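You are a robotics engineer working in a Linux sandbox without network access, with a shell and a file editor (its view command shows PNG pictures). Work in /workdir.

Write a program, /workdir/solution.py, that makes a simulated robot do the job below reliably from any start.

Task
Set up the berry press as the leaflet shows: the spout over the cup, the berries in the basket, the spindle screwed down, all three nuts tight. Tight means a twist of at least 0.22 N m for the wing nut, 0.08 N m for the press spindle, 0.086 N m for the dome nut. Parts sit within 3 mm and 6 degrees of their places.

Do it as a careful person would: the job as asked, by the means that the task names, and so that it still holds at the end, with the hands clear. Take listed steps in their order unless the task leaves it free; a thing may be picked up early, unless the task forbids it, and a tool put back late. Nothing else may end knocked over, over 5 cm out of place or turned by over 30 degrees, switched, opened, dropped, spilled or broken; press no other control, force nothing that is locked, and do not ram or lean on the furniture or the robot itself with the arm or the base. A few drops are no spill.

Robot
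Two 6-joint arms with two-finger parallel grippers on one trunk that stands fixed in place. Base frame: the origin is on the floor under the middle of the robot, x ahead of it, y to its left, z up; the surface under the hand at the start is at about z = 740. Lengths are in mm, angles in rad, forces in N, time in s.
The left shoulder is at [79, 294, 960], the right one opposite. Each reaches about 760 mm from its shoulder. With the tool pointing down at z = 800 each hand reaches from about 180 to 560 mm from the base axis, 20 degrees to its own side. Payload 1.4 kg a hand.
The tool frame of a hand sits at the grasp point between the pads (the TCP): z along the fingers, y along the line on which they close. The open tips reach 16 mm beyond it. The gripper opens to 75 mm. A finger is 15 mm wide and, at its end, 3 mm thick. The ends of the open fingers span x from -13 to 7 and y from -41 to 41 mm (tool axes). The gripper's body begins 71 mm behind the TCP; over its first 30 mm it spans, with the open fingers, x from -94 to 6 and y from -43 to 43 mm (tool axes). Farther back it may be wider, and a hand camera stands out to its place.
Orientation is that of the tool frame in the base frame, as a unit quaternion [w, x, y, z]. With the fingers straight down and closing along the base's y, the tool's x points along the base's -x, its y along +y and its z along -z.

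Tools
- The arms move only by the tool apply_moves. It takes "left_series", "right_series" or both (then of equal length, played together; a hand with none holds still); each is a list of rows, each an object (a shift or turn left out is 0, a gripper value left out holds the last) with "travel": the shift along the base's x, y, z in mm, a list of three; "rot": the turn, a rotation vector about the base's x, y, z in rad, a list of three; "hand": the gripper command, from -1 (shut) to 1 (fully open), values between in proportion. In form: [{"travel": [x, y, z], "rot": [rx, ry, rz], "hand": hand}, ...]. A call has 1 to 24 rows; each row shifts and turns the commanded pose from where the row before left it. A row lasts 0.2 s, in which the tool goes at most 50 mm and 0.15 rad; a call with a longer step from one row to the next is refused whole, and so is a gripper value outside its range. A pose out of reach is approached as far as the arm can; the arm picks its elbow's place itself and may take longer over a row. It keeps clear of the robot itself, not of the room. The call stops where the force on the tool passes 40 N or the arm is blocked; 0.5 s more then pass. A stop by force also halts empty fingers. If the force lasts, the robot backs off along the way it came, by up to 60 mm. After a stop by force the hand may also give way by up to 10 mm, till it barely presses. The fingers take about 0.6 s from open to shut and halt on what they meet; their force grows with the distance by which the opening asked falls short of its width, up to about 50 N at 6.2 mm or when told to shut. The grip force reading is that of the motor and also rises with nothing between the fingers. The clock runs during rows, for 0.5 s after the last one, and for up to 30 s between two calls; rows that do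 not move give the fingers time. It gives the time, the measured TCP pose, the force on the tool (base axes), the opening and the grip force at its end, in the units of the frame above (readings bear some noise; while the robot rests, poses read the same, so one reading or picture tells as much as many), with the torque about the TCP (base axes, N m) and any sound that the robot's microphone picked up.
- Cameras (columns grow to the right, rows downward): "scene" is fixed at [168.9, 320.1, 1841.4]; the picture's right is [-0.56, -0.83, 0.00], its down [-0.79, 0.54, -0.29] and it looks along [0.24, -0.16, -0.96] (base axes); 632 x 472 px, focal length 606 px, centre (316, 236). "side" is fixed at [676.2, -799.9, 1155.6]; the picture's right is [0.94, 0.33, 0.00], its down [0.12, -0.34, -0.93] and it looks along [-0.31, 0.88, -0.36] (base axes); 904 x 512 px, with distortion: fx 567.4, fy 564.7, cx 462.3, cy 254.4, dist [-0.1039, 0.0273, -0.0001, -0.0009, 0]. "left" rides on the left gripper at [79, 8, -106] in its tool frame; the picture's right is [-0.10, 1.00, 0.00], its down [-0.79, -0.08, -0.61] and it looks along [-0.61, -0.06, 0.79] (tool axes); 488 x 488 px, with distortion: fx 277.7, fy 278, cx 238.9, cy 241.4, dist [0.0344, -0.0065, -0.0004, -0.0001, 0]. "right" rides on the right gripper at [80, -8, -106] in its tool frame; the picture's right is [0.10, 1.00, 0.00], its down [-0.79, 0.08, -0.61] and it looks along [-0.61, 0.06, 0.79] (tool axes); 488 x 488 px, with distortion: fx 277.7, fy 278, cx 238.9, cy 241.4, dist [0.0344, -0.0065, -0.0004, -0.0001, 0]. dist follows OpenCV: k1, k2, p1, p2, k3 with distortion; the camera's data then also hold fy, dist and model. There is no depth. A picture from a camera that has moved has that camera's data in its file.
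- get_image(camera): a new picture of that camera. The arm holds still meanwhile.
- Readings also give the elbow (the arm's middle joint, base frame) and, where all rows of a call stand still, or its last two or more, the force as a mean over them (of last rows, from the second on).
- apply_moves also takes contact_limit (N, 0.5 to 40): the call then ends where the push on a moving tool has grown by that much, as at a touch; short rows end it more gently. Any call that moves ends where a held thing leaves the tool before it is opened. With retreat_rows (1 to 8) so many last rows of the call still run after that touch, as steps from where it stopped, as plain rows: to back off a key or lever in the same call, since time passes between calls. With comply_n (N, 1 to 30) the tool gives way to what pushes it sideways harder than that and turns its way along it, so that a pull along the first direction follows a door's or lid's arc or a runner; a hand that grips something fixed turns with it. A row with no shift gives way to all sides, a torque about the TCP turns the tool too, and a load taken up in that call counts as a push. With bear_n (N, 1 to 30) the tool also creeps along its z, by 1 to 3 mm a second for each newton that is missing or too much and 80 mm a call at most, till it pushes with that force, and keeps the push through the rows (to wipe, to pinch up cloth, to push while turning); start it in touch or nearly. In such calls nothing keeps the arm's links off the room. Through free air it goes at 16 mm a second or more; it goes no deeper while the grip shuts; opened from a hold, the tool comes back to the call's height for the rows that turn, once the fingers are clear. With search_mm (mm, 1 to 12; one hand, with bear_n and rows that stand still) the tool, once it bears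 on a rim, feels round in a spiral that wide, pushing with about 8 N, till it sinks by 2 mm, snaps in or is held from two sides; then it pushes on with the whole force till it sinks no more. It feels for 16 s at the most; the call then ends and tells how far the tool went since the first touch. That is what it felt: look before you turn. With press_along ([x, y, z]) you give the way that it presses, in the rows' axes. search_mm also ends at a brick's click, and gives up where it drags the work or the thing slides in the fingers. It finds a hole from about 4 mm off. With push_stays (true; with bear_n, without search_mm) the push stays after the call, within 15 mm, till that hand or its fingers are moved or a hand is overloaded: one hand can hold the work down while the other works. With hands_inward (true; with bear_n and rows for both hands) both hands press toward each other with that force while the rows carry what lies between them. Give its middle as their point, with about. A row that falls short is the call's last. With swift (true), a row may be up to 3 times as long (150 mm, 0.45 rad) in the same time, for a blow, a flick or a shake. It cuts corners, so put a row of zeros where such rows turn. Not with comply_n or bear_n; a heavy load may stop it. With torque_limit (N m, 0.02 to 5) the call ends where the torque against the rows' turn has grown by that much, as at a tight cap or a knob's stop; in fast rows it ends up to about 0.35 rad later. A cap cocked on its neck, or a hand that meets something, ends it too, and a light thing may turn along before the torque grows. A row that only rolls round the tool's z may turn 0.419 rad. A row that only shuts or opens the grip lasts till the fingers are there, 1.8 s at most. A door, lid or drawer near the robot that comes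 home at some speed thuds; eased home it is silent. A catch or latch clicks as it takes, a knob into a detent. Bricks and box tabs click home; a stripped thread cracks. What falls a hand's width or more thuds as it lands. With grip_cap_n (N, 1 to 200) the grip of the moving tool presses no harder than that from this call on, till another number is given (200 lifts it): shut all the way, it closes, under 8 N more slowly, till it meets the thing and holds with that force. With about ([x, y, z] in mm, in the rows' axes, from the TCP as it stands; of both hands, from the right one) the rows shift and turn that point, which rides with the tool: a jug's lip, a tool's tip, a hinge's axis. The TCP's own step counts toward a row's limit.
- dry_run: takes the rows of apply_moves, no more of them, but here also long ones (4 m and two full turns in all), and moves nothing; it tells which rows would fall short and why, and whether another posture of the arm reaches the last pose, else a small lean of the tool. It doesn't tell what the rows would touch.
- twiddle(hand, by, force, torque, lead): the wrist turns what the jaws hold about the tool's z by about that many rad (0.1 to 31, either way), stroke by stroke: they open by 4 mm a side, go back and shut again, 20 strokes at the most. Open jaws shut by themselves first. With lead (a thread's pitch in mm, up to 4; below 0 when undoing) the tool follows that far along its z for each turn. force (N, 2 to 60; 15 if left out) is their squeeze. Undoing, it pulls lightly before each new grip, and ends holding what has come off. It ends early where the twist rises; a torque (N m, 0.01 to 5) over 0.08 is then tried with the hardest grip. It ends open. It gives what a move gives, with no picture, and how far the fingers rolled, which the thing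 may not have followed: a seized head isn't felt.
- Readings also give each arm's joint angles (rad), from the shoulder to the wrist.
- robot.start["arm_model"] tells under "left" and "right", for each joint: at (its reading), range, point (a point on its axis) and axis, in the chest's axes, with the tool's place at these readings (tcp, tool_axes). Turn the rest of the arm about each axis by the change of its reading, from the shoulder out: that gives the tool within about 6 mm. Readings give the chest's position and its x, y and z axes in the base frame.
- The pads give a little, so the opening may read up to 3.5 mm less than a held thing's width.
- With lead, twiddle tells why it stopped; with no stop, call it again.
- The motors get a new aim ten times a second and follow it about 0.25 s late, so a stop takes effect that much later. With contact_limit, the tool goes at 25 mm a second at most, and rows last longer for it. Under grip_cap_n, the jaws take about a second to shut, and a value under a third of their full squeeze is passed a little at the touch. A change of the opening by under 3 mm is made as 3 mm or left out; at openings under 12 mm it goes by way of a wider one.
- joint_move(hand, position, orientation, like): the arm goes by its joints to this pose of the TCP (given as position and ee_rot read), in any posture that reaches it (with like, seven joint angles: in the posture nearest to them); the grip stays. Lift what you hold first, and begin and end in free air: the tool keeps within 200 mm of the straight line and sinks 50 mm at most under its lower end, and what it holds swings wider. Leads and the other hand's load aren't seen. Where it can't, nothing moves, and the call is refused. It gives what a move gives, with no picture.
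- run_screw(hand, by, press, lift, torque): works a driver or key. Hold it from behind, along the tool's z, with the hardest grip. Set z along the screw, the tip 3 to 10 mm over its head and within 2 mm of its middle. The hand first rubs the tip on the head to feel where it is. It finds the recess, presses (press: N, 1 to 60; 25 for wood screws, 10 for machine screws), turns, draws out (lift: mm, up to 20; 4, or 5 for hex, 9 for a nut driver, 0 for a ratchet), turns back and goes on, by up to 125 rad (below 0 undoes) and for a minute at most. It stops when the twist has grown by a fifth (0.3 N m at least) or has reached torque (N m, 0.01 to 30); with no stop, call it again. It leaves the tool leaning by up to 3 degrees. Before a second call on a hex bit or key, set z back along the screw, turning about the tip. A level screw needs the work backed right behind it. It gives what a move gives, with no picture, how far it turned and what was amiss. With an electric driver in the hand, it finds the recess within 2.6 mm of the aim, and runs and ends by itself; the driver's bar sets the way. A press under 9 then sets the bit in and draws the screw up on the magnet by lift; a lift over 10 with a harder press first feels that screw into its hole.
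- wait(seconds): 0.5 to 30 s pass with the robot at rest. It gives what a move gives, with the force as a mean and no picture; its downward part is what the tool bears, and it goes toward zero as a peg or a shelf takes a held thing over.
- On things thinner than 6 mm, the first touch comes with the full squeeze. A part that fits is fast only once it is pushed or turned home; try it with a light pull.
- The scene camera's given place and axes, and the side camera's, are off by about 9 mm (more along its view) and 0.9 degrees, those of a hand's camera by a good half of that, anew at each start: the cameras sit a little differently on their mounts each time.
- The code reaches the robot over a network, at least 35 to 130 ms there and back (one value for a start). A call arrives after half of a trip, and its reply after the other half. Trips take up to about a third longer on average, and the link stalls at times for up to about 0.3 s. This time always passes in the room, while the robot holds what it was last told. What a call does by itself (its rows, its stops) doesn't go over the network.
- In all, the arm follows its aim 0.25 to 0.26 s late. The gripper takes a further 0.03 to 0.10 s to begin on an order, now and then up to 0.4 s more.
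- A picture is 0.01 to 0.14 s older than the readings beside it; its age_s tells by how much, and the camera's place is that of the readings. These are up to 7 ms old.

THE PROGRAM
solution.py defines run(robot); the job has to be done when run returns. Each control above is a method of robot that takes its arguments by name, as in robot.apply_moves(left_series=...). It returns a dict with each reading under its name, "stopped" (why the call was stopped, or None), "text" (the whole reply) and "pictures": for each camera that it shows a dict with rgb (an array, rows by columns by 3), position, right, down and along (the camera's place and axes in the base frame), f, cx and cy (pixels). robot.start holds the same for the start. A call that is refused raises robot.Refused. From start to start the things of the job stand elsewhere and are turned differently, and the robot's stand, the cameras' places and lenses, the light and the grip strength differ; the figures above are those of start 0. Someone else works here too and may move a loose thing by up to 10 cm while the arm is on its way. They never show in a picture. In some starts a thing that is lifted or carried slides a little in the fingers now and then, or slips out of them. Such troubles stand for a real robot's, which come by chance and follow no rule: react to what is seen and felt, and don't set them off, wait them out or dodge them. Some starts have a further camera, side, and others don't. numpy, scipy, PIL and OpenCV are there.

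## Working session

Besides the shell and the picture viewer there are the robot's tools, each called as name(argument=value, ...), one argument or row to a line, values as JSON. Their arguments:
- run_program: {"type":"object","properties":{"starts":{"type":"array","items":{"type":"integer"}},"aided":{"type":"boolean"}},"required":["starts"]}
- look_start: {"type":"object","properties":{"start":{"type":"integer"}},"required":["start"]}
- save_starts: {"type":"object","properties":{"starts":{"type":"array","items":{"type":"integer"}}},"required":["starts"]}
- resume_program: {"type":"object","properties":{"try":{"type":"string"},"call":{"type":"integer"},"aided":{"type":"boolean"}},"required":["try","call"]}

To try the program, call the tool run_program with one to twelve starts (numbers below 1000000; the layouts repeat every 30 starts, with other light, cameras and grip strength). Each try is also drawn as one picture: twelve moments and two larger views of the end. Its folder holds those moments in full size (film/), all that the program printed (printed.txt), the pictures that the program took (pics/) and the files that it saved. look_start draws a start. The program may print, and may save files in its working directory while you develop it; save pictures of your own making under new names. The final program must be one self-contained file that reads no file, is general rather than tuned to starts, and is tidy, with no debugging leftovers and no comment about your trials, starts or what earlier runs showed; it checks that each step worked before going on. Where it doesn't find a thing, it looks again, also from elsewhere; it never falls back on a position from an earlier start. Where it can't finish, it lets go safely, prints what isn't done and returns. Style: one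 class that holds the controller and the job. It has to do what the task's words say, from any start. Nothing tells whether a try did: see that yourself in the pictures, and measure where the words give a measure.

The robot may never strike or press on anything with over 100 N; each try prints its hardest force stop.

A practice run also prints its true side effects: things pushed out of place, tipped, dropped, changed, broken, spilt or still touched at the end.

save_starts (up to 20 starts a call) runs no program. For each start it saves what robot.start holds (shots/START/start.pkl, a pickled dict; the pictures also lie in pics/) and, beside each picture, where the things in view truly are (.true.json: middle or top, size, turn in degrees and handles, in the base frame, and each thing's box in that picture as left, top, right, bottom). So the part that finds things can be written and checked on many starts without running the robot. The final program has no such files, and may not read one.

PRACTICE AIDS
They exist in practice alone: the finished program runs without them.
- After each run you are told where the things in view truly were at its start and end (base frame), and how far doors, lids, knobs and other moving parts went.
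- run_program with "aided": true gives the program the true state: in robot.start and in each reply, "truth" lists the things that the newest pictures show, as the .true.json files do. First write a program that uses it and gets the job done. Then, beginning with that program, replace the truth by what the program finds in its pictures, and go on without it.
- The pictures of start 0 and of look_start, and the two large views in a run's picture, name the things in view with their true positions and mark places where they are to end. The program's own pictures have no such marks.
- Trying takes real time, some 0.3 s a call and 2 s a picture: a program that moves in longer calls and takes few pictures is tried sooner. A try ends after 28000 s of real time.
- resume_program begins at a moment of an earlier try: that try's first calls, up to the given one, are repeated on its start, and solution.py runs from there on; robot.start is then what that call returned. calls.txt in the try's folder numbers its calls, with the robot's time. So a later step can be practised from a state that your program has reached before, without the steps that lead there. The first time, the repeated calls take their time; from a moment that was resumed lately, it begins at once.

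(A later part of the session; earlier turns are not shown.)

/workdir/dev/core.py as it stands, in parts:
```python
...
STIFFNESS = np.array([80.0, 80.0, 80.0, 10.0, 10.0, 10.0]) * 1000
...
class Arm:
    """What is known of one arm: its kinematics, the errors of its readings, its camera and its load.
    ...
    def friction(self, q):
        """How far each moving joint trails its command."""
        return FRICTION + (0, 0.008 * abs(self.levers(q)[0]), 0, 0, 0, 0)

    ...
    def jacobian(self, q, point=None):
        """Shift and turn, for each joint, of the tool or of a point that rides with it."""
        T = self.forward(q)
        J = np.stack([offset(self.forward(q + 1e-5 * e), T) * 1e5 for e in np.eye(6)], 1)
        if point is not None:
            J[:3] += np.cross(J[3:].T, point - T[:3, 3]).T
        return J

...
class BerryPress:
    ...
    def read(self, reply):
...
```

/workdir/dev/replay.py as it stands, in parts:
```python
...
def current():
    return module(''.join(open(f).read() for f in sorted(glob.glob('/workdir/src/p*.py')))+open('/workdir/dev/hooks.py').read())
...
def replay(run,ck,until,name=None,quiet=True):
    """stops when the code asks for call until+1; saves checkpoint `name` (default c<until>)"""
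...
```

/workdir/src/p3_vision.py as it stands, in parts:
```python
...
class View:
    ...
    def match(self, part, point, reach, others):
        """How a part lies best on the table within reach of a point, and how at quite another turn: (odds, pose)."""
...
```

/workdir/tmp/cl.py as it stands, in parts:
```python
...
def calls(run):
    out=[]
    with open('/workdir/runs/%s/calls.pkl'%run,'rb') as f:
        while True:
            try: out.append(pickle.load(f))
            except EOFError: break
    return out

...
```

View /workdir/runs/049_start104/film.png

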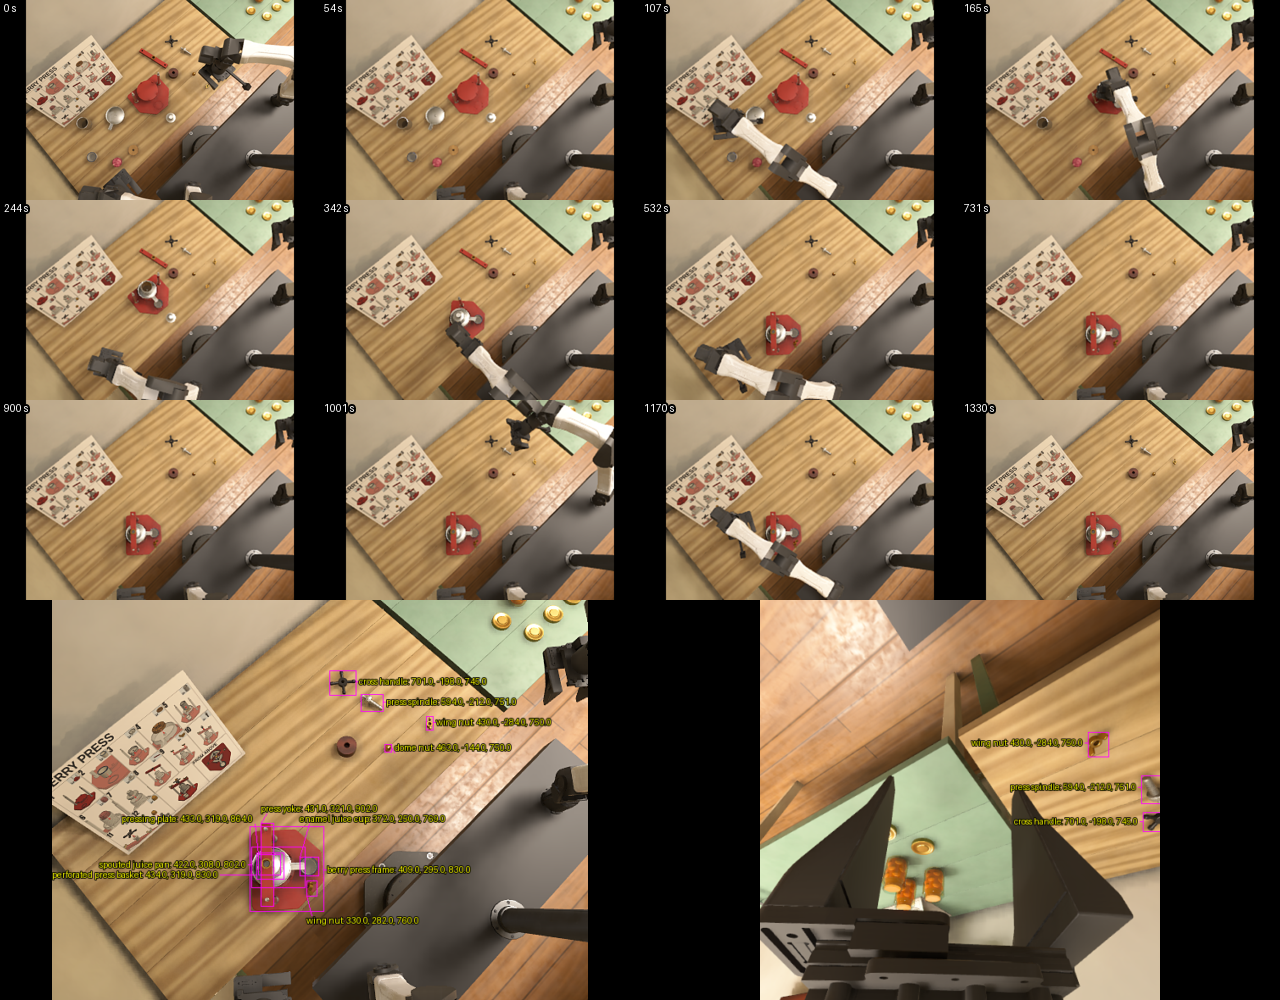

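```bash
cd /workdir && cat src/p4_arm.py | sed -n 1,147p; cat tmp/cl.py; cat dev/replay.py
```

```text
# ---------------------------------------------------------------- an arm

JOINT_LOW = np.array([-2.58, -1.53, 0.38, -1.535, 0.4, -2.059])
JOINT_HIGH = np.array([3.01, 2.05, 2.9, 1.535, 2.74, 2.059])
WRIST_TO_TCP = np.array([-44.0, 0.0, -166.3])
UPPER_ARM, FOREARM = 264.0, np.array([245.0, 0.0, 60.0])
STIFFNESS = np.array([80.0, 80.0, 80.0, 10.0, 10.0, 10.0]) * 1000
FRICTION = np.array([4.2, 6.5, 7.5, 6.8, 7, 6.2]) / 1000
PLAY = np.array([0.1, 0.1, 0.15, 0.2, 0.2, 0.2]) * DEG
ERROR_MEAN = np.array([0, 0, 0, 0, 0, 0, 0.6, 0, 0, 0]) * DEG
ERROR_SPREAD = np.array([1.5, 1.0, 1.0, 1.8, 2.5, 3.0, 0.4, 0.4, 0.4, 0.3]) * DEG
BODY = np.array([(-44, 0, -125, 37), (-44, 0, -166, 38), (50, 0, -118, 10), (20, 0, -122, 10),
                 *[(x, y, z, 10) for x, z in ((87, -114), (72, -119)) for y in (-12, 12)],
                 *[(x, y, -86, 15) for x in (-80, -56, -32, -8) for y in (-29, 0, 29)]], float)
FINGER_BALLS = np.array([(x, r - 0.3, z, r)
                         for z, r in ((13, 2.4), (7, 2.7), (0, 3.2), (-8, 4), (-17, 5), (-28, 7.5), (-42, 10.5), (-60, 13))
                         for x in np.linspace(7 - r, 1.4 * r - 3.5 - 0.95 * (14.5 - z), 2 if z > 10 else 4)]
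                        + [(-52, 9, -47, 9), *[(x, y, z, 8) for x, z in ((-1, -61), (-72, -58), (-87, -61)) for y in (8, 22)]])


def hand_balls(gap):
    """Balls (x, y, z, r) in the tool frame that cover the gripper, its camera and its fingers."""
    finger = FINGER_BALLS + (0, gap / 2, 0, 0)
    return np.vstack([BODY, finger, finger * (1, -1, 1, 1)])


def moved_balls(T, balls):
    return np.column_stack([apply(T, balls[:, :3]), balls[:, 3]])


class Arm:
    """What is known of one arm: its kinematics, the errors of its readings, its camera and its load.

    A "reading" is a set of joint angles as the motors count them; a pose is where the tool truly is.
    """

    def __init__(self, name, slot):
        self.name, self.slot = name, slot
        s = self.side = 1 if name == "left" else -1
        self.base = np.array([60.0, 300.0 * s, 960.0])
        axes = [(-0.0975 * s, 0.9952, 0), (-0.7869, -0.0771 * s, -0.6123), (-0.6094, -0.0597 * s, 0.7906)]
        self.mount = pose(rot_nearest(np.transpose(axes)), (79.6, 7.9 * s, -106.5))
        self.errors = ERROR_MEAN.copy()
        self.views = self.lookouts()
        self.q = self.command = None
        self.gap, self.calls, self.tried = 75.0, 0, []
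        self.load = self.load_pose = self.load_guess = self.grip = None

    def chain(self, q):
        """The tool's pose by the readings, and balls that cover the arm."""
        R = rot_z(-self.side * q[0])
        shoulder = self.base + 20 * R[:, 0]
        elbow = shoulder + R @ rot_y(q[1])[:, 2] * UPPER_ARM
        wrist = elbow + R @ rot_y(q[1] + q[2] - PI / 2) @ FOREARM
        R = R @ rot_y(q[1] + q[2] + q[3] - PI)
        knuckle = wrist - 74 * R[:, 2]
        centres = [*np.linspace(shoulder, elbow, 6)[2:], *np.linspace(elbow, wrist, 6)[1:], knuckle + 45 * R[:, 0]]
        R = R @ rot_x(self.side * (q[4] - PI / 2)) @ rot_z(self.side * q[5])
        return pose(R @ DOWN, knuckle + R @ WRIST_TO_TCP), np.column_stack([centres, np.full(10, 42.0)])

    def forward(self, q):
        return self.chain(q)[0]

    def inverse(self, T):
        """The readings for one or many tool poses. Out of reach, the elbow's lies beyond its limit."""
        R = T[..., :3, :3] * (-1, 1, -1)
        x, y, z = np.moveaxis(T[..., :3, 3] - R @ WRIST_TO_TCP - self.base, -1, 0)
        heading = np.arctan2(y, x)
        c, s = np.cos(heading)[..., None], np.sin(heading)[..., None]
        ahead, aside = c * R[..., 0, :] + s * R[..., 1, :], c * R[..., 1, :] - s * R[..., 0, :]
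        pitch = np.arctan2(ahead[..., 2], R[..., 2, 2])
        swing, roll = np.arcsin(np.clip(-aside[..., 2], -1, 1)), np.arctan2(aside[..., 0], aside[..., 1])
        r, z, length = np.hypot(x, y) - 20 + 74 * np.sin(pitch), z + 74 * np.cos(pitch), norm(FOREARM)
        bend = np.arccos(np.clip((r * r + z * z - UPPER_ARM ** 2 - length ** 2) / (2 * UPPER_ARM * length), -1, 1))
        q2 = np.arctan2(r, z) - np.arctan2(length * np.sin(bend), UPPER_ARM + length * np.cos(bend))
        q3 = bend + np.arctan2(FOREARM[2], FOREARM[0])
        side = self.side
        return np.stack([-side * heading, q2, q3, pitch - q2 - q3 + PI, PI / 2 + side * swing, side * roll], -1)

    @staticmethod
    def levers(q):
        """How much gravity bends each of the four middle joints."""
        elbow, hand = np.sin(q[..., 1] + q[..., 2] - 0.24), np.sin(q[..., 1] + q[..., 2] + q[..., 3])
        return np.stack([0.65 * np.sin(q[..., 1]) + 0.45 * elbow + 0.15 * hand, elbow + 0.35 * hand, hand,
                         np.cos(q[..., 4])], -1)

    def friction(self, q):
        """How far each moving joint trails its command."""
        return FRICTION + (0, 0.008 * abs(self.levers(q)[0]), 0, 0, 0, 0)

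    def error(self, q):
        """True minus read joint angles: fixed offsets, and sag."""
        error = np.zeros_like(q) + self.errors[:6]
        error[..., 1:5] += self.errors[6:] * self.levers(q)
        return error

    def tool(self, q=None):
        q = self.q if q is None else q
        return self.forward(q + self.error(q))

    def solve(self, T):
        """The readings at which the tool truly has the pose T."""
        q = self.inverse(T)
        return q - self.error(q - self.error(q))

    def slack(self, T):
        """How far the joint nearest to its limit is from it, with the tool at T. A straight elbow counts double."""
        q = self.solve(T)
        slack = np.minimum((q - JOINT_LOW) * (1, 1, 0.5, 1, 1, 1), JOINT_HIGH - q).min(-1)
        return np.where(self.inverse(T)[..., 2] < 0.3, -1, slack)

    def wariness(self, tools):
        """A cost for each of the tool's poses that grows with its likeness to holds that came to nothing."""
        cost = 0
        for T in self.tried:
            cost += 3 * np.exp(-(((tools - T)[..., :3, :] / (0.5, 0.5, 0.5, 50)) ** 2).sum((-1, -2)))
        return cost

    def lookouts(self):
        """A coarse grid of the tool's poses from which its camera may look at the table."""
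        poses = np.array([pose(aim((bearing + turn) * DEG, lean * DEG), self.base + rot_z(bearing * DEG) @ (reach, 0, z))
                          for bearing in np.arange(-60, 91, 15) * self.side for reach in range(190, 560, 60) for z in (-120, -50, 25, 90)
                          for lean in (-25, -10, 5, 20, 35) for turn in (-40, 0, 40)])
        return poses[(self.slack(poses) > 0.15) & (self.solve(poses)[:, 1] > -0.6)]

    def bearing(self, p):
        return np.arctan2(p[1] - self.base[1], p[0] - self.base[0])

    def distance(self, p):
        return np.hypot(p[0] - self.base[0], p[1] - self.base[1])

    def jacobian(self, q, point=None):
        """Shift and turn, for each joint, of the tool or of a point that rides with it."""
        T = self.forward(q)
        J = np.stack([offset(self.forward(q + 1e-5 * e), T) * 1e5 for e in np.eye(6)], 1)
        if point is not None:
            J[:3] += np.cross(J[3:].T, point - T[:3, 3]).T
        return J

    def push(self, q, force):
        """How far the commands have to lead the joints for the tool to push with this force and bear its load."""
        torques = self.jacobian(q)[:3].T @ force if np.any(force) else 0
        if self.load:
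            torques += self.jacobian(q, apply(self.forward(q) @ self.load_pose, self.load.centre))[2] * self.load.weight
        return torques / STIFFNESS
import pickle
def calls(run):
    out=[]
    with open('/workdir/runs/%s/calls.pkl'%run,'rb') as f:
        while True:
            try: out.append(pickle.load(f))
            except EOFError: break
    return out

def picfile(d,n):
    import glob,os
    g=[c[0] for c in calls(d.split('/')[-1]) if c[1]=='get_image']
    p=sorted([x for x in glob.glob(d+'/pics/*.png') if not os.path.basename(x).startswith('000')],key=lambda x:int(os.path.basename(x).split('_')[0]))
    return p[g.index(n)+len(p)-len(g)]
# exec this. replay(run, ck, until) -> j in the state just after call `until` (old=True: the run's own code, then state moved into the current code)
import sys,os,json,glob,pickle,io,contextlib,numpy as np,cv2
exec(open('/workdir/tmp/cl.py').read())
class Stop(BaseException): pass
class Refused(Exception): pass
def loadpic(f):
    d=json.load(open(f[:-4]+'.json')); d['rgb']=cv2.imread(f)[:,:,::-1].copy(); return d
class Fake:
    Refused=Refused
    def __init__(s,run):
        s.d=glob.glob('/workdir/runs/%s*'%run)[0]; s.C={c[0]:c for c in calls(s.d.split('/')[-1])}; s.n=0; s.until=1e9; s.t=0; s.truth=None
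        st=int(s.d.split('start')[-1]); s.start=pickle.load(open('/workdir/shots/%d/start.pkl'%(st%30),'rb'))
        g=[n for n,c in s.C.items() if c[1]=='get_image']
        p=sorted([x for x in glob.glob(s.d+'/pics/*.png') if not os.path.basename(x).startswith('000')],key=lambda x:int(os.path.basename(x).split('_')[0]))
        s.pics=dict(zip(g[::-1],p[::-1]))
    def reply(s,n):
        _,k,kw,r=s.C[n]; r=dict(r)
        if k=='get_image': r['pictures']={kw['camera']:loadpic(s.pics[n])}
        if r.get('truth'): s.truth=r['truth']
        s.t=r.get('time_s',s.t); return r
    def __getattr__(s,k):
        def g(**kw):
            if s.n>=s.until: raise Stop()
            if s.C[s.n+1][1]!=k:
                if k=='joint_move': raise Refused()
                raise RuntimeError('diverged at %d: %s vs %s'%(s.n+1,k,s.C[s.n+1][1]))
            s.n+=1; return s.reply(s.n)
        return g
def module(src):
    src=src.replace("sys.stdout = open('out.txt', 'w', buffering=1)","").replace("BerryPress.note = _note","")
    M={'__name__':'m'}; exec(compile(src,'m','exec'),M); M['dbg']=lambda *a: print(*a) if a[0]!='DONE' else None; return M
def current():
    return module(''.join(open(f).read() for f in sorted(glob.glob('/workdir/src/p*.py')))+open('/workdir/dev/hooks.py').read())
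def state(M,run,ck,fake=None):
    r=fake or Fake(run); ft=M['find_table']; M['find_table']=lambda v:(0,0,0); j=M['BerryPress'](r); M['find_table']=ft
    M['load_state'](j,run,ck); n=r.n
    while r.C[n][1]=='get_image': n-=1
    j.reply=r.reply(n); return j
def replay(run,ck,until,name=None,quiet=True):
    """stops when the code asks for call until+1; saves checkpoint `name` (default c<until>)"""
    r=Fake(run); M=module(open(r.d+'/solution.py').read()); j=state(M,run,ck,r); r.until=until
    todo=list(M['STEPS']); todo=todo[todo.index(ck[:-5])+1:] if ck!='survey' else todo
    with contextlib.redirect_stdout(io.StringIO() if quiet else sys.stdout):
        try:
            for p in todo: j.persist(j.mount,j.parts[p])
        except Stop: pass
        here=os.getcwd(); os.chdir(r.d); M['save_state'](j,name or 'c%d'%until); os.chdir(here)
def at(M,run,call):
    """current code, in the state just after `call` of the run"""
    d=glob.glob('/workdir/runs/%s*'%run)[0]
    if not os.path.exists(d+'/ck/c%d.pkl'%call):
        cks=[(int(l.split(' call ')[1].split()[0]),l[11:].split(' call')[0]) for l in open(d+'/out.txt') if l.startswith('CHECKPOINT')]
        replay(run,max(c for c in cks if c[0]<=call)[1],call)
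    return state(M,run,'c%d'%call)
def draw(view,items,f='/workdir/tmp/a.jpg',sc=2):
    im=cv2.resize(view.rgb[:,:,::-1],None,fx=sc,fy=sc,interpolation=cv2.INTER_CUBIC)
    for px,col in zip(items,[(0,255,0),(255,255,0),(255,0,255),(0,255,255)]*5):
        for u,v in px: cv2.circle(im,(int(((u+.5)*sc-.5)*16),int(((v+.5)*sc-.5)*16)),10,col,-1,cv2.LINE_AA,4)
    if f: cv2.imwrite(f,im,[1,88])
    return im
```

```bash
cd /workdir && for f in runs/04[679]_*/out.txt; do echo "== $f"; grep -n -B1 "^   pull" $f | grep -v "^--" | awk '{printf "%s | ", $0} /pull/ {print ""}' | sed 's/  */ /g' | cut -c1-140; done | head -220
```

```text
== runs/046_start30/out.txt
296-Trouble: the berries does not go in | 297: pull 23.510963317198957 | 
561- seen [ 0.66 2.25 11.35 0.18 -0.31 -0.21] | 562: pull 4.078909447363344 | 
635- seen [ 1.41 -0.77 5.91 0.17 0.13 0.74] | 636: pull 2.608764314314044 | 
731- seen [ 0.05 1.96 24.86 0.26 -0.14 0.62] | 732: pull 4.15995491038268 | 
== runs/046_start33/out.txt
320- seen [1.13 0.52 8.67 0.43 0.88 0.97] | 321: pull 1.7887866631774614 | 
408- seen [ 0.86 -0.25 6.88 0.05 0.56 -0.87] | 409: pull 1.796009885430749 | 
496- seen [ 0.29 -1.88 26.1 0.46 0.35 0.29] | 497: pull 3.2889706480191307 | 
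580- seen [-0.38 -1.42 8.26 -0.14 0.03 0.02] | 581: pull 1.7929561871191027 | 
== runs/046_start42/out.txt
263-Trouble: the pan does not go in | 264: pull 29.351760471048465 | 
471-Trouble: the pan does not go in | 472: pull 24.465624855622195 | 
== runs/046_start65/out.txt
== runs/047_start72/out.txt
== runs/047_start73/out.txt
391- seen [-0.42 0.95 9.05 0.14 -0.39 -0.99] | 392: pull 4.793614923457312 | 
463- seen [ 1.29 0.09 6.83 0.46 -0.09 -0.14] | 464: pull 0.6394019676343987 | 
560- seen [ 0.48 0.42 25.25 0.44 0.09 -0.79] | 561: pull 5.685652533635334 | 
567- seen [ 0.51 0.36 24.72 -0.24 0.33 0.12] | 568: pull 5.904167810955869 | 
575- seen [ 0.33 0.1 25.15 0.04 0.06 -0.27] | 576: pull 5.556632819107449 | 
583- seen [ 0.34 -0.17 25. 0.06 0.1 -0.6 ] | 584: pull 5.662907605991791 | 
590- seen [ 0.25 -0.52 24.42 -0.41 0.39 -0.3 ] | 591: pull 5.894358515852332 | 
598- seen [ 0.19 -0.75 24.29 -0.79 0.49 0.17] | 599: pull 5.715985482911833 | 
605- seen [ 0.06 -1.2 24.78 -0.81 0.43 0.04] | 606: pull 6.19310485319545 | 
613- seen [-0.15 -1.6 24.7 -0.26 0.13 -0.29] | 614: pull 5.489964765199829 | 
621- seen [-0.16 -1.54 24.62 -0.47 0.2 -0.36] | 622: pull 5.699492090728086 | 
628- seen [ 0.44 -1.88 24.6 -1.99 1.22 1.09] | 629: pull 5.574809150632063 | 
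635- seen [-0.29 -2.14 24.47 -0.38 0.08 -0.63] | 636: pull 5.871526655687376 | 
637-Trouble: the spindle does not go in | 638: pull 4.195190440576084 | 
723- seen [-0.22 -0.37 7.27 0.17 -0.32 -0.08] | 724: pull 1.063401728886106 | 
== runs/047_start74/out.txt
== runs/047_start75/out.txt
== runs/047_start76/out.txt
326-Trouble: the plate does not go in | 327: pull 24.534415689814296 | 
475-Trouble: the yoke does not go in | 476: pull 24.713748145112277 | 
573-Trouble: the wing 1 does not go in | 574: pull 16.664890744238846 | 
593- seen [ 1.23 -0.49 7.05 0.48 0.16 -0.88] | 594: pull 1.2772392203455638 | 
665- seen [ 1.33 -0.62 6.66 -0.27 0.64 -1.35] | 666: pull 1.0853678825679935 | 
752- seen [ 0.16 1.86 33.24 0.59 -0.51 -0.11] | 753: pull 35.015617674361465 | 
759- seen [ 0.65 -2.66 34.47 0.61 -0.13 -0.1 ] | 760: pull 34.35635925903546 | 
766- seen [ 0.64 -0.73 34.58 0.29 0.25 -0.05] | 767: pull 31.56429630459752 | 
779- seen [ 0.46 0.19 34.29 0.66 -0.38 -0.16] | 780: pull 38.636810759539344 | 
792- seen [ 0.08 -1.92 34.66 -0.23 -0.28 -0.26] | 793: pull 30.244558445701955 | 
799- seen [ 0.01 0.3 34.44 0.15 0.19 -0.3 ] | 800: pull 37.56037543089201 | 
819-Trouble: the spindle does not go in | 820: pull 31.72610817477937 | 
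848- seen [ 1.39 0.57 36.42 1.84 -0.27 -0. ] | 849: pull 34.275403287533095 | 
855- seen [-2.48 0.86 38.3 -0.9 -1.91 1.06] | 856: pull 33.91748970909589 | 
862- seen [-1.77 -0.89 37.2 0.37 0.35 0.54] | 863: pull 34.15960633940699 | 
881- seen [-0.97 2.52 37.04 1.03 -0.07 0.42] | 882: pull 32.85731639072401 | 
888- seen [ 1.03 -1.69 36.8 0.06 -0.45 0.43] | 889: pull 36.43769265799017 | 
895- seen [-1.32 -2.1 36.86 0.24 0.11 0.44] | 896: pull 40.45788013829508 | 
921-Trouble: the spindle does not go in | 922: pull 39.16676871866139 | 
967- seen [ 0.77 -1.54 20.36 -0.92 0.77 -0.44] | 968: pull 29.93444683388691 | 
974- seen [ 0.17 -0.56 18.8 -1.37 0.58 -0.16] | 975: pull 28.711634096714306 | 
981- seen [ 0.68 -2.87 17.98 -0.29 1.53 -0.2 ] | 982: pull 29.55359540076165 | 
988- seen [-1.28 -1.65 19.01 -0.75 0.03 -0.16] | 989: pull 27.21812424603945 | 
995- seen [-0.57 -0.93 18.75 -0.01 1.82 0.24] | 996: pull 29.235585966669532 | 
1014- seen [-1.45 -0.4 12.89 -2.88 0.39 -0. ] | 1015: pull 24.303054519166608 | 
1034-Trouble: the spindle does not go in | 1035: pull 40.72060793923981 | 
== runs/047_start77/out.txt
== runs/047_start78/out.txt
452- seen [-0.01 -0.06 6.84 0.17 -0.11 -1.4 ] | 453: pull 0.7838749279526382 | 
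546- seen [-0.04 0.16 6.71 -0.33 0.04 -0.71] | 547: pull 1.2842652689308807 | 
647- seen [-1.4 1.11 25.27 -0.3 0.95 -0.43] | 648: pull 1.4735380492010108 | 
803-Trouble: the handle does not go in | 804: pull 17.910149766041968 | 
874- seen [ 0.08 1.58 9.33 0.39 -0.36 0.31] | 875: pull 2.302254757570722 | 
== runs/047_start79/out.txt
359- seen [0.34 1.16 7.5 0.05 0.02 0.01] | 360: pull 1.1423654555932217 | 
434- seen [ 1.96 -0.53 5.95 0.17 -0.17 0.36] | 435: pull 1.3189822955999944 | 
605- seen [ 0.16 0.06 23.9 0.18 0.12 -0.4 ] | 606: pull 2.553195754928197 | 
691- seen [-0.17 -0.38 7.55 -0.11 -0.4 0.03] | 692: pull 1.767135394816819 | 
== runs/047_start80/out.txt
325- seen [ 2.94 0.38 7.1 0.38 -0.48 0.12] | 326: pull 1.125868982214456 | 
397- seen [ 0.95 -0.66 7.06 0.08 -0.06 -0.22] | 398: pull 1.086500206680057 | 
500- seen [ 2.35 1.64 34.67 0.21 0.55 -0.01] | 501: pull 61.284449135868726 | 
515- seen [-0.77 0.67 35.8 0.76 -0.23 0.31] | 516: pull 60.1352170840853 | 
528- seen [ 1.3 0.58 36.02 0.79 -0.11 0.21] | 529: pull 62.85902922830462 | 
541- seen [ 1.61 1.27 35.95 0.71 -0.09 0.66] | 542: pull 68.20363668106756 | 
548- seen [-1.4 2. 36.01 0.69 0.11 0.69] | 549: pull 63.155585855261165 | 
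561- seen [-0.24 -1.74 36.32 0.34 -0.02 0.31] | 562: pull 62.644417725124754 | 
574- seen [-2.21 -1.68 36.36 0.25 -0.29 -0.05] | 575: pull 66.64313423275428 | 
607- seen [-0.07 -0.24 36.05 0.62 0.4 0.23] | 608: pull 48.66941284705479 | 
614- seen [-0.92 1.86 35.41 0.45 0.22 0.49] | 615: pull 47.072425598132895 | 
621- seen [-0.04 2.66 35.58 0.79 0.02 0.31] | 622: pull 49.070442018985545 | 
634- seen [-0.74 -0.82 35.77 0.73 -0.13 -0.26] | 635: pull 51.58641336360063 | 
647- seen [-0.58 1.23 35.62 0.31 -0.03 0.13] | 648: pull 44.89541014583017 | 
672- seen [ 1.39 2.03 36.22 0.48 -0.03 0.24] | 673: pull 44.252361349709645 | 
680-Trouble: the spindle does not go in | 681: pull 61.21463809995498 | 
711- seen [ 1.42 0.09 33.24 0.87 -0.43 -0.39] | 712: pull 17.75399786709886 | 
718- seen [ 1.94 2.12 33.18 0.53 -0.44 0.01] | 719: pull 2.9623299387419593 | 
873-Trouble: the handle does not go in | 874: pull 10.662101703777807 | 
924- seen [ 0.03 0.09 11.18 -0.03 -0.13 -0.09] | 925: pull 3.888471169335844 | 
== runs/047_start81/out.txt
355- seen [ 1.9 -0.43 6.7 0.17 0.69 -1.31] | 356: pull 1.966041500149231 | 
434- seen [-0.03 1.26 9.77 0.33 -0.15 -0.38] | 435: pull 3.6786116149618238 | 
== runs/047_start82/out.txt
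== runs/047_start83/out.txt
== runs/049_start102/out.txt
373- seen [ 1.42 0.36 7.44 0.21 0.25 -1.08] | 374: pull 0.21445647022892445 | 
454- seen [1.15 0.09 7.14 0.05 0.45 0.35] | 455: pull 0.15016712193437343 | 
540- seen [-1.06 -0.13 25.43 -0.49 0.8 -0.77] | 541: pull 0.6307586899940816 | 
632- seen [-0.88 -0.1 7.99 -0.36 -0.18 0.14] | 633: pull 0.01726537622084834 | 
== runs/049_start103/out.txt
377- seen [ 1.07 -0.88 6.17 0.11 0.58 0.3 ] | 378: pull 0.6361731619704187 | 
461- seen [ 1.23 -0.92 6.76 0.06 -0.58 -0.89] | 462: pull 0.7191455564533271 | 
543- seen [-1.24 -1.98 25.54 -0.64 -0.37 0.29] | 544: pull 4.238791134452299 | 
678- seen [-0.02 -0.16 7.07 -0.31 -0.18 -0.04] | 679: pull 1.153124993415645 | 
== runs/049_start104/out.txt
336- seen [-0.38 0.42 12.8 0.41 0.05 0.81] | 337: pull 9.266355774056933 | 
342- seen [ 0.26 -0.9 12.83 -0.01 -0.22 -0.33] | 343: pull 8.534051999124017 | 
== runs/049_start105/out.txt
307- seen [ 3.08 -0.05 7.09 0.58 1.36 0.61] | 308: pull 1.5820976868122898 | 
381- seen [-0.23 1.34 7.46 -0.77 0.13 -0.55] | 382: pull 1.1796681636840276 | 
457- seen [ 0.04 -1.32 25.53 -0.32 0.38 0.65] | 458: pull 3.494816648096389 | 
551- seen [-0.71 -0.97 7.99 0.26 -0.46 0.1 ] | 552: pull 3.7340476922075823 | 
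== runs/049_start106/out.txt
357- seen [1. 1.42 7.29 0.28 0.48 0.69] | 358: pull 1.8491289163134752 | 
430- seen [ 1.13 -0.19 7.03 0.25 1. -0.87] | 431: pull 0.9874999279677468 | 
503- seen [ 0.02 0.08 25.04 -0.9 0.39 -0.82] | 504: pull 2.6458524211949452 | 
583- seen [-1.95 2.22 8.38 0.47 -0.33 0.17] | 584: pull 20.89114748568602 | 
590- seen [-0.02 -0.73 7.79 0.78 0.14 0.24] | 591: pull 2.48018084126295 | 
== runs/049_start107/out.txt
406- seen [-0.06 -0.11 8.07 -0.11 -0.01 0.15] | 407: pull 3.015255421918141 | 
481- seen [0.06 0.71 8.13 0.29 0.18 0.27] | 482: pull 2.500161679949656 | 
563- seen [ 0.94 0.46 24.93 0.35 -0.04 0.05] | 564: pull 3.0919908377171623 | 
657- seen [-0.37 0.02 7.6 0.19 -0.4 -0.04] | 658: pull 2.573688040586376 | 
== runs/049_start108/out.txt
== runs/049_start109/out.txt
274- seen [ 0.37 0.48 7.11 0.1 0.58 -0.37] | 275: pull 1.3748208387482919 | 
351- seen [ 0.66 -1.14 7.23 0.28 0.04 -1.57] | 352: pull 1.0135825297649035 | 
425- seen [ 0.26 0.32 24.38 0.03 -0.03 -0.16] | 426: pull 2.8747191689810734 | 
510- seen [-0.4 -1.42 7.74 -0.07 -0.18 -0.09] | 511: pull 1.9617241155739293 | 
== runs/049_start110/out.txt
409- seen [ 3.16 0.23 7.08 -0.27 0.45 0.07] | 410: pull 1.1028015520561212 | 
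482- seen [ 2.22 -0.25 6.43 0.43 0.39 -0.41] | 483: pull 1.1233385530697433 | 
593- seen [ 0.2 0.09 24.97 -0.2 0.94 0.55] | 594: pull 1.3999118249430467 | 
678- seen [-0.06 -0.22 7.8 -0.32 0.13 -0.11] | 679: pull 4.013603271692432 | 
== runs/049_start111/out.txt
306- seen [ 1.91 -0.39 5.46 0.01 0.59 -2.59] | 307: pull 1.9651727876480436 | 
383- seen [-0.53 0.31 7.97 1.31 -1.03 -1.65] | 384: pull 3.239482146776595 | 
== runs/049_start112/out.txt
376- seen [ 0.29 1.08 6.99 0.53 -0.17 0.29] | 377: pull 1.9233152060219254 | 
460- seen [ 1.01 0.36 6.71 0.11 0.47 -0.54] | 461: pull 0.5575321730406131 | 
534- seen [ 0.27 -0.03 25.49 0.56 0.41 0.15] | 535: pull 2.551905449744254 | 
617- seen [-0.02 0.37 6.29 0.07 -0.01 0.16] | 618: pull 1.6929847126718869 | 
== runs/049_start113/out.txt
297- seen [ 0.66 0.99 7.31 0.91 0.2 -0.04] | 298: pull 3.692447604311269 | 
378- seen [ 0.01 3.27 7.06 0.26 -0.64 -1.09] | 379: pull 4.717326998391968 | 
502- seen [ 0.24 0.44 24.66 0.11 0. 0.44] | 503: pull 4.001612734090941 | 
583- seen [-0.26 0.1 6.9 -0.13 -0.17 0.32] | 584: pull 0.700944618290464 | 
```

```bash
cd /workdir && cat > tmp/t62.py <<'EOF'
exec(open('/workdir/dev/replay.py').read())
M=current(); globals().update({k:v for k,v in M.items() if k[0]!='_'})
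import re
rows=[]
for d in sorted(glob.glob('/workdir/runs/04[679]_*')):
    L=open(d+'/out.txt').read().split('\n'); C={c[0]:c for c in calls(d.split('/')[-1])}
    tag=None
    for i,l in enumerate(L):
        m=re.match(r'   see (\d+) (\S+)',l)
        if m: tag=int(m.group(1)); part=m.group(2)
        if l.startswith('   pull') and L[i-1].startswith('   seen'):
            rise=float(l.split()[1]); n=tag+2
            if n not in C: continue
            k=[x for x in C[n][2] if x.endswith('_series')]
            if not k: continue
            side=k[0][:-7]; arm=Arm(side,None); r=C[n-1][3]; q=np.delete(r[side+'_joint angles'],2)
            J=arm.jacobian(q)[:3]; c=(J/STIFFNESS@J.T)[2,2]; fr=np.abs(J[2])@arm.friction(q)
            rows.append((rise,c,fr,d[-12:],part,C[n][3][side+'_contact_force'][2],r[side+'_contact_force'][2]))
for r in sorted(rows): print('%.1f c %.2f fr %.1f free %.1f ratio %.2f'%(r[0],r[1],r[2],9.5*r[1]-2*r[2], r[0]/(9.5*r[1]-2*r[2])),r[3:])
EOF
python3 tmp/t62.py | cut -c1-120 | awk 'NR%2==0 || (NR>45 && NR<95)'
```

```text
0.2 c 2.40 fr 6.4 free 9.9 ratio 0.02 ('049_start102', 'wing', -6.3, 2.9)
0.6 c 2.02 fr 5.1 free 8.9 ratio 0.06 ('049_start112', 'wing', -6.0, 2.9)
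0.6 c 2.57 fr 6.7 free 11.1 ratio 0.06 ('049_start103', 'wing', -7.8, 1.3)
0.7 c 2.32 fr 6.0 free 10.0 ratio 0.07 ('049_start113', 'dome', -6.3, 3.0)
0.8 c 2.19 fr 4.7 free 11.4 ratio 0.07 ('/047_start78', 'wing', -6.2, 2.4)
1.0 c 2.83 fr 7.1 free 12.6 ratio 0.08 ('049_start109', 'wing', -6.8, -1.4)
1.1 c 1.76 fr 4.7 free 7.2 ratio 0.15 ('/047_start76', 'wing', -5.1, 2.1)
1.1 c 3.04 fr 5.8 free 17.3 ratio 0.06 ('049_start110', 'wing', -5.8, 2.3)
1.1 c 3.39 fr 6.0 free 20.2 ratio 0.06 ('/047_start80', 'wing', -7.0, 1.8)
1.2 c 3.06 fr 7.0 free 15.1 ratio 0.08 ('049_start103', 'dome', -5.6, 1.7)
1.3 c 3.02 fr 7.4 free 13.9 ratio 0.09 ('/047_start76', 'wing', -5.8, 2.6)
1.3 c 2.80 fr 7.1 free 12.4 ratio 0.11 ('/047_start79', 'wing', -5.4, 2.7)
1.4 c 4.62 fr 7.0 free 30.0 ratio 0.05 ('049_start110', 'spindle', -6.9, 0.9)
1.6 c 4.49 fr 8.1 free 26.5 ratio 0.06 ('049_start105', 'wing', -6.2, -2.9)
1.8 c 5.18 fr 9.8 free 29.6 ratio 0.06 ('/047_start79', 'dome', -5.7, 1.1)
1.8 c 3.98 fr 8.7 free 20.3 ratio 0.09 ('/046_start33', 'dome', -9.1, 3.3)
1.8 c 4.57 fr 9.5 free 24.3 ratio 0.08 ('049_start106', 'wing', -6.5, 2.0)
2.0 c 5.20 fr 9.8 free 29.7 ratio 0.07 ('049_start109', 'dome', -8.0, 1.5)
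2.0 c 2.17 fr 5.3 free 10.1 ratio 0.19 ('/047_start81', 'wing', -4.2, 1.4)
2.5 c 4.79 fr 9.8 free 25.8 ratio 0.10 ('049_start106', 'dome', -3.5, -1.2)
2.6 c 4.10 fr 6.7 free 25.4 ratio 0.10 ('049_start112', 'spindle', -6.6, 0.7)
2.6 c 5.59 fr 10.4 free 32.4 ratio 0.08 ('049_start107', 'dome', -6.0, 2.2)
2.6 c 6.55 fr 10.4 free 41.4 ratio 0.06 ('049_start106', 'spindle', -9.3, 0.0)
2.9 c 7.81 fr 10.4 free 53.3 ratio 0.05 ('049_start109', 'spindle', -7.8, 2.3)
3.0 c 3.51 fr 6.4 free 20.5 ratio 0.14 ('/047_start80', 'spindle', -2.8, -0.8)
3.0 c 7.01 fr 10.4 free 45.7 ratio 0.07 ('049_start107', 'wing', -4.9, 2.1)
3.1 c 8.19 fr 10.9 free 56.0 ratio 0.06 ('049_start107', 'spindle', -7.0, 0.6)
3.2 c 9.26 fr 13.5 free 61.1 ratio 0.05 ('049_start111', 'wing', -10.1, 1.6)
3.3 c 9.05 fr 9.6 free 66.7 ratio 0.05 ('/046_start33', 'spindle', -8.6, 2.3)
3.5 c 7.43 fr 11.3 free 48.0 ratio 0.07 ('049_start105', 'spindle', -8.5, -0.6)
3.7 c 9.11 fr 13.4 free 59.8 ratio 0.06 ('/047_start81', 'wing', -4.4, 1.2)
3.7 c 7.60 fr 12.1 free 48.0 ratio 0.08 ('049_start113', 'wing', -3.5, 0.5)
3.7 c 6.33 fr 11.0 free 38.1 ratio 0.10 ('049_start105', 'dome', -5.7, 0.2)
3.9 c 9.45 fr 13.4 free 63.0 ratio 0.06 ('/047_start80', 'dome', -5.7, 2.0)
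4.0 c 9.36 fr 13.1 free 62.9 ratio 0.06 ('049_start113', 'spindle', -9.4, 0.4)
4.0 c 8.33 fr 12.8 free 53.5 ratio 0.08 ('049_start110', 'dome', -4.8, 0.8)
4.1 c 8.92 fr 13.8 free 57.1 ratio 0.07 ('/046_start30', 'wing', -10.4, 1.1)
4.2 c 7.49 fr 12.8 free 45.5 ratio 0.09 ('/046_start30', 'spindle', 0.3, 1.8)
4.2 c 9.34 fr 12.6 free 63.6 ratio 0.07 ('049_start103', 'spindle', -6.6, 1.2)
4.7 c 9.79 fr 13.9 free 65.3 ratio 0.07 ('049_start113', 'wing', -8.2, 0.3)
4.8 c 10.03 fr 13.9 free 67.5 ratio 0.07 ('/047_start73', 'wing', -5.8, 1.8)
5.5 c 12.61 fr 15.5 free 88.7 ratio 0.06 ('/047_start73', 'spindle', -7.1, 0.0)
5.6 c 12.66 fr 15.5 free 89.2 ratio 0.06 ('/047_start73', 'spindle', -8.4, 0.3)
5.6 c 12.47 fr 15.5 free 87.4 ratio 0.06 ('/047_start73', 'spindle', -8.0, 0.0)
5.7 c 12.62 fr 15.5 free 88.8 ratio 0.06 ('/047_start73', 'spindle', -7.9, 1.0)
5.7 c 12.66 fr 15.5 free 89.1 ratio 0.06 ('/047_start73', 'spindle', -7.6, 0.4)
5.7 c 12.56 fr 15.5 free 88.3 ratio 0.06 ('/047_start73', 'spindle', -7.5, 0.5)
5.7 c 12.57 fr 15.5 free 88.3 ratio 0.06 ('/047_start73', 'spindle', -9.6, 0.1)
5.9 c 12.52 fr 15.5 free 87.9 ratio 0.07 ('/047_start73', 'spindle', -6.8, 0.5)
5.9 c 12.57 fr 15.5 free 88.3 ratio 0.07 ('/047_start73', 'spindle', -6.6, 0.6)
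5.9 c 12.56 fr 15.5 free 88.3 ratio 0.07 ('/047_start73', 'spindle', -8.5, 0.6)
6.2 c 12.56 fr 15.5 free 88.2 ratio 0.07 ('/047_start73', 'spindle', -10.2, 0.4)
8.5 c 2.47 fr 5.7 free 12.0 ratio 0.71 ('049_start104', 'wing', -1.6, 1.4)
9.3 c 2.51 fr 5.8 free 12.3 ratio 0.75 ('049_start104', 'wing', -1.9, -0.1)
17.8 c 3.57 fr 6.4 free 21.0 ratio 0.84 ('/047_start80', 'spindle', -1.7, 2.0)
20.9 c 4.79 fr 9.9 free 25.7 ratio 0.81 ('049_start106', 'dome', -3.5, 1.2)
24.3 c 6.24 fr 10.7 free 38.0 ratio 0.64 ('/047_start76', 'spindle', -3.7, -1.7)
27.2 c 6.32 fr 10.6 free 38.8 ratio 0.70 ('/047_start76', 'spindle', -3.6, -1.5)
28.7 c 6.28 fr 10.6 free 38.4 ratio 0.75 ('/047_start76', 'spindle', -2.4, -2.3)
29.2 c 6.34 fr 10.6 free 39.0 ratio 0.75 ('/047_start76', 'spindle', -1.7, -1.7)
29.6 c 6.31 fr 10.6 free 38.7 ratio 0.76 ('/047_start76', 'spindle', -3.0, -2.6)
29.9 c 6.26 fr 10.7 free 38.2 ratio 0.78 ('/047_start76', 'spindle', -2.0, -1.5)
30.2 c 6.82 fr 10.4 free 44.0 ratio 0.69 ('/047_start76', 'spindle', -1.7, 0.3)
31.6 c 6.91 fr 10.5 free 44.7 ratio 0.71 ('/047_start76', 'spindle', -1.4, 0.6)
32.9 c 6.91 fr 10.7 free 44.4 ratio 0.74 ('/047_start76', 'spindle', -2.5, -0.4)
33.9 c 6.78 fr 10.6 free 43.3 ratio 0.78 ('/047_start76', 'spindle', -2.3, 1.4)
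34.2 c 6.88 fr 10.5 free 44.3 ratio 0.77 ('/047_start76', 'spindle', -2.2, 0.1)
34.3 c 6.88 fr 10.6 free 44.2 ratio 0.78 ('/047_start76', 'spindle', -2.3, -0.2)
34.4 c 6.89 fr 10.4 free 44.7 ratio 0.77 ('/047_start76', 'spindle', -2.4, -0.3)
35.0 c 6.95 fr 10.5 free 45.0 ratio 0.78 ('/047_start76', 'spindle', -1.0, 0.7)
36.4 c 6.77 fr 10.6 free 43.2 ratio 0.84 ('/047_start76', 'spindle', -2.5, 0.5)
38.6 c 6.94 fr 10.5 free 45.0 ratio 0.86 ('/047_start76', 'spindle', -1.8, 0.6)
44.3 c 9.48 fr 13.5 free 63.0 ratio 0.70 ('/047_start80', 'spindle', -2.5, 1.1)
47.1 c 9.48 fr 13.5 free 63.2 ratio 0.75 ('/047_start80', 'spindle', -2.8, 1.2)
49.1 c 9.50 fr 13.5 free 63.3 ratio 0.78 ('/047_start80', 'spindle', -3.1, 1.5)
60.1 c 11.48 fr 13.4 free 82.2 ratio 0.73 ('/047_start80', 'spindle', -1.9, 1.6)
62.6 c 11.43 fr 13.4 free 81.9 ratio 0.77 ('/047_start80', 'spindle', -2.1, 0.4)
63.2 c 11.55 fr 13.5 free 82.8 ratio 0.76 ('/047_start80', 'spindle', -1.6, 1.9)
68.2 c 11.51 fr 13.4 free 82.5 ratio 0.83 ('/047_start80', 'spindle', -2.9, 1.4)
```

```bash
cd /workdir && grep -n "left the tool" runs/*/out.txt | cut -c1-200; sed -n 255,300p runs/049_start108/out.txt | cut -c1-200; echo; sed -n 296,330p runs/049_start110/out.txt | cut -c1-200
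```

```text
runs/022_start3/out.txt:87:   !! call 392 apply_moves stopped: stopped in row 2 (right hand): the held thing left the tool; the commanded pose is now the measured one
runs/048_start89/out.txt:378:   !! call 305 apply_moves stopped: stopped in row 3 (left hand): the held thing left the tool; the commanded pose is now the measured one
runs/048_start89/out.txt:379:Trouble: the left arm was stopped: stopped in row 3 (left hand): the held thing left the tool; the commanded pose is now the measured one
runs/049_start108/out.txt:268:   !! call 165 apply_moves stopped: stopped in row 6 (right hand): the held thing left the tool; the commanded pose is now the measured one
runs/049_start108/out.txt:270:Trouble: the right arm was stopped: stopped in row 6 (right hand): the held thing left the tool; the commanded pose is now the measured one
runs/049_start110/out.txt:310:   !! call 223 apply_moves stopped: stopped in row 8 (left hand): the held thing left the tool; the commanded pose is now the measured one
runs/049_start110/out.txt:312:Trouble: the left arm was stopped: stopped in row 8 (left hand): the held thing left the tool; the commanded pose is now the measured one
   draw 49 [-16.61   0.69  10.  ] [-1.42 -0.56 -0.  ] [18.7 -1.3 -2. ]
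   draw 63 [-17.14   0.73  10.  ] [-1.76  0.31 -0.  ] [17.1  0.2 -1.3]
   draw 78 [-17.03   0.77  10.  ] [ 0.37  0.33 -0.  ] [19.2 -1.9 -2.7]
   draw 91 [-17.72   0.8   10.  ] [-2.32  0.24 -0.  ] [15.6  2.1  0. ]
   draw 104 [-18.09   0.96  10.  ] [-1.23  1.33 -0.  ] [17.4  0.1 -0.3]
   draw 119 [-18.     1.13  10.  ] [ 0.29  1.46 -0.  ] [17.2 -1.7  0.7]
   see 0155 frame share 0.65 chi 4.7 [ 5.65  1.36  1.6  -0.46  0.12  3.38] 
PLAN yoke right last lean 35 35 [1.03 0.89 0.87 0.98 2.01 0.81] 335.2
   pinpoint [(7.0, array([ 0.35,  0.91, -0.  ])), (5.0, array([ 0.28,  0.95, -0.  ])), (-11.9, array([ 14.13, -43.3 ,   1.53]))]
   see 0161 yoke share 0.80 chi 1.4 [-0.18  0.04 -1.88 -0.07  0.16 -0.  ] 
   touch [ 0.03 -0.01 -0.03]
   at grasp [-1.   -0.12  0.    0.12  0.14 -0.12]
   gap 24.0 [-0.91  0.7   0.92 -0.04  0.05 -0.04] [0.3 1.1 0.6]
   !! call 165 apply_moves stopped: stopped in row 6 (right hand): the held thing left the tool; the commanded pose is now the measured one
   !! call 165 ['heard: thud']
Trouble: the right arm was stopped: stopped in row 6 (right hand): the held thing left the tool; the commanded pose is now the measured one
LOST yoke [ 641.75 -224.86  905.  ]
   find frame 3.9 frame same [375.1  134.97]
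   find leaflet 5.1 leaflet same [751.21 340.3 ]
   find leaflet 0.4 None  [567.88 765.5 ]
   find handle 1.9 handle same [ 398.8  -406.18]
   find yoke 5.2 yoke  [ 622.63 -276.18]
   find holder 2.1 holder same [ 496.97 -124.1 ]
   find dome 2.0 dome same [ 609.99 -132.63]
   find wing 1.8 wing 1 same [ 530.3  -347.32]
   find wing 1.9 wing 2 same [515.29 -45.66]
   find spindle 1.3 spindle same [627.32  37.4 ]
LOOK right [ 436.19 -307.77  981.72] 384.4 {'yoke': 1.5}
   find yoke 5.2 yoke same [ 619.98 -254.94]
   see 0178 yoke share 0.75 chi 1.0 [-2.59 21.23 -0.73  0.04  0.17  0.35] 
   find dome 5.2 dome same [ 606.5  -113.14]
   see 0178 dome share 0.76 chi 0.6 [-1.65 -0.76 -1.23 -0.08  0.14  0.01] 
   find wing 3.9 wing 1 same [ 530.61 -325.6 ]
   see 0178 wing 1 share 0.68 chi 0.3 [ 0.1  -0.01 -0.54 -0.01  0.04 -0.09] 
PLAN yoke right last lean 42 42 [1.06 0.79 1.09 0.77 2.11 0.8 ] 384.4
   pinpoint [(6.3, array([ 2.02,  1.39, -0.  ])), (4.3, array([ 2.02,  1.41, -0.  ])), (-10.6, array([ 41.51, -22.01,   1.48]))]
   see 0181 yoke share 0.78 chi 0.5 [-0.11  0.02 -1.09 -0.04  0.1   0.01] 
   touch [ 0.42  0.03 -0.33]
   at grasp [-1.58 -0.73  0.   -0.13  0.28 -0.11]
   gap 24.0 [-1.27 -1.52  0.81 -0.34  0.28 -0.19] [-1.1 -0.7  0.5]
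   hunt 0.42 0.66
   RECAL [-7.69  6.95  6.55 -0.63 -2.51  0.08]
   see 0186 frame share 0.66 chi 3.0 [-8.74  0.43  4.37 -1.07 -2.24  0.1 ] 
   hunt 0.52 0.68
   RECAL [-3.39 -0.56  2.12  0.29 -0.63  0.87]
   see 0187 frame share 0.68 chi 0.4 [-3.32  2.85  5.25  0.67 -0.6   0.84] 

   pinpoint [(9.9, array([ 0.95,  4.72, -0.  ])), (7.9, array([ 0.92,  4.73, -0.  ])), (-11.5, array([42.55, -4.74,  0.81]))]
   see 0203 yoke share 0.81 chi 1.5 [-0.12  0.04 -1.15 -0.13 -0.09  0.  ] 
   touch [-0.23  0.01  0.19]
   at grasp [ 2.65 -0.52  0.12  0.11 -0.86 -0.08]
   gap 23.0 [ 2.94 -1.22  0.83  0.   -0.95 -0.12] [-3.  -0.5  0.9]
   see 0211 yoke share 0.71 chi 0.0 [ 0.25  0.33 -0.27  0.93 -0.65 -0.17] ERR [-0.11 -3.18  1.26] tilt 1
   see 0211 yoke share 0.71 chi 0.0 [ 0.28  0.39 -0.28  0.99 -0.68 -0.14] ERR [-0.08 -3.14  1.25] tilt 1
   put [ 0.41  1.49  0.44  0.52  0.19 -0.04] [-2.8 -2.4 -1.4]
PLAN yoke left last lean 15 15 [ 0.21  0.27  1.78  0.9   1.37 -0.68] 424.2
   pinpoint [(1.5, array([-2.96, -2.5 , -0.1 ])), (5.7, array([-2.91, -2.62, -0.19])), (-11.0, array([-0.33, -5.11, -1.4 ]))]
   see 0219 yoke share 0.84 chi 0.9 [ 0.04 -0.04  1.06 -0.14 -0.18 -0.  ] 
   touch [ 0.19 -0.13 -0.34]
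   at grasp [-0.24 -0.26  0.   -0.14 -0.14  0.11]
   gap 23.8 [ 0.25 -0.56  0.69 -0.13 -0.14  0.11] [ 1.  -0.7  0.3]
   !! call 223 apply_moves stopped: stopped in row 8 (left hand): the held thing left the tool; the commanded pose is now the measured one
   !! call 223 ['heard: thud']
Trouble: the left arm was stopped: stopped in row 8 (left hand): the held thing left the tool; the commanded pose is now the measured one
LOST yoke [444.46 -16.2  951.92]
   find frame 3.9 frame same [423.59 223.92]
   find leaflet 2.9 leaflet same [759.13 278.88]
   find handle 1.3 handle same [ 573.82 -254.46]
   find holder 1.4 holder same [ 471.54 -154.92]
   find yoke 4.1 yoke same [478.67  -0.97]
   find dome 1.3 dome same [ 520.91 -472.03]
   find wing 1.1 wing 2 same [ 373.02 -115.17]
   find wing 1.1 wing 1 same [ 263.61 -187.61]
   find spindle 0.7 spindle same [631.87  -0.78]
LOOK right [ 403.8  -186.12  978.27] 479.9 {'yoke': 1.5}
   find leaflet 0.8 leaflet same [733.09 269.47]
   find yoke 5.2 yoke same [454.29  -9.88]
   see 0237 yoke share 0.85 chi 1.6 [-24.39  -8.93   0.72   0.2   -0.07  -0.32] 
   find spindle 4.0 spindle same [599.37 -10.99]
   see 0237 spindle share 0.47 chi 0.2 [ 0.79  0.68  0.41  0.02 -0.07  0.19] 
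PLAN yoke left last lean 35 35 [ 0.09  0.07  2.09  0.56  1.11 -0.72] 479.9
   pinpoint [(7.4, array([-1.78,  0.13,  0.  ])), (5.4, array([-1.79,  0.13,  0.  ])), (-10.8, array([ 29.75, -18.72,  -1.5 ]))]
```

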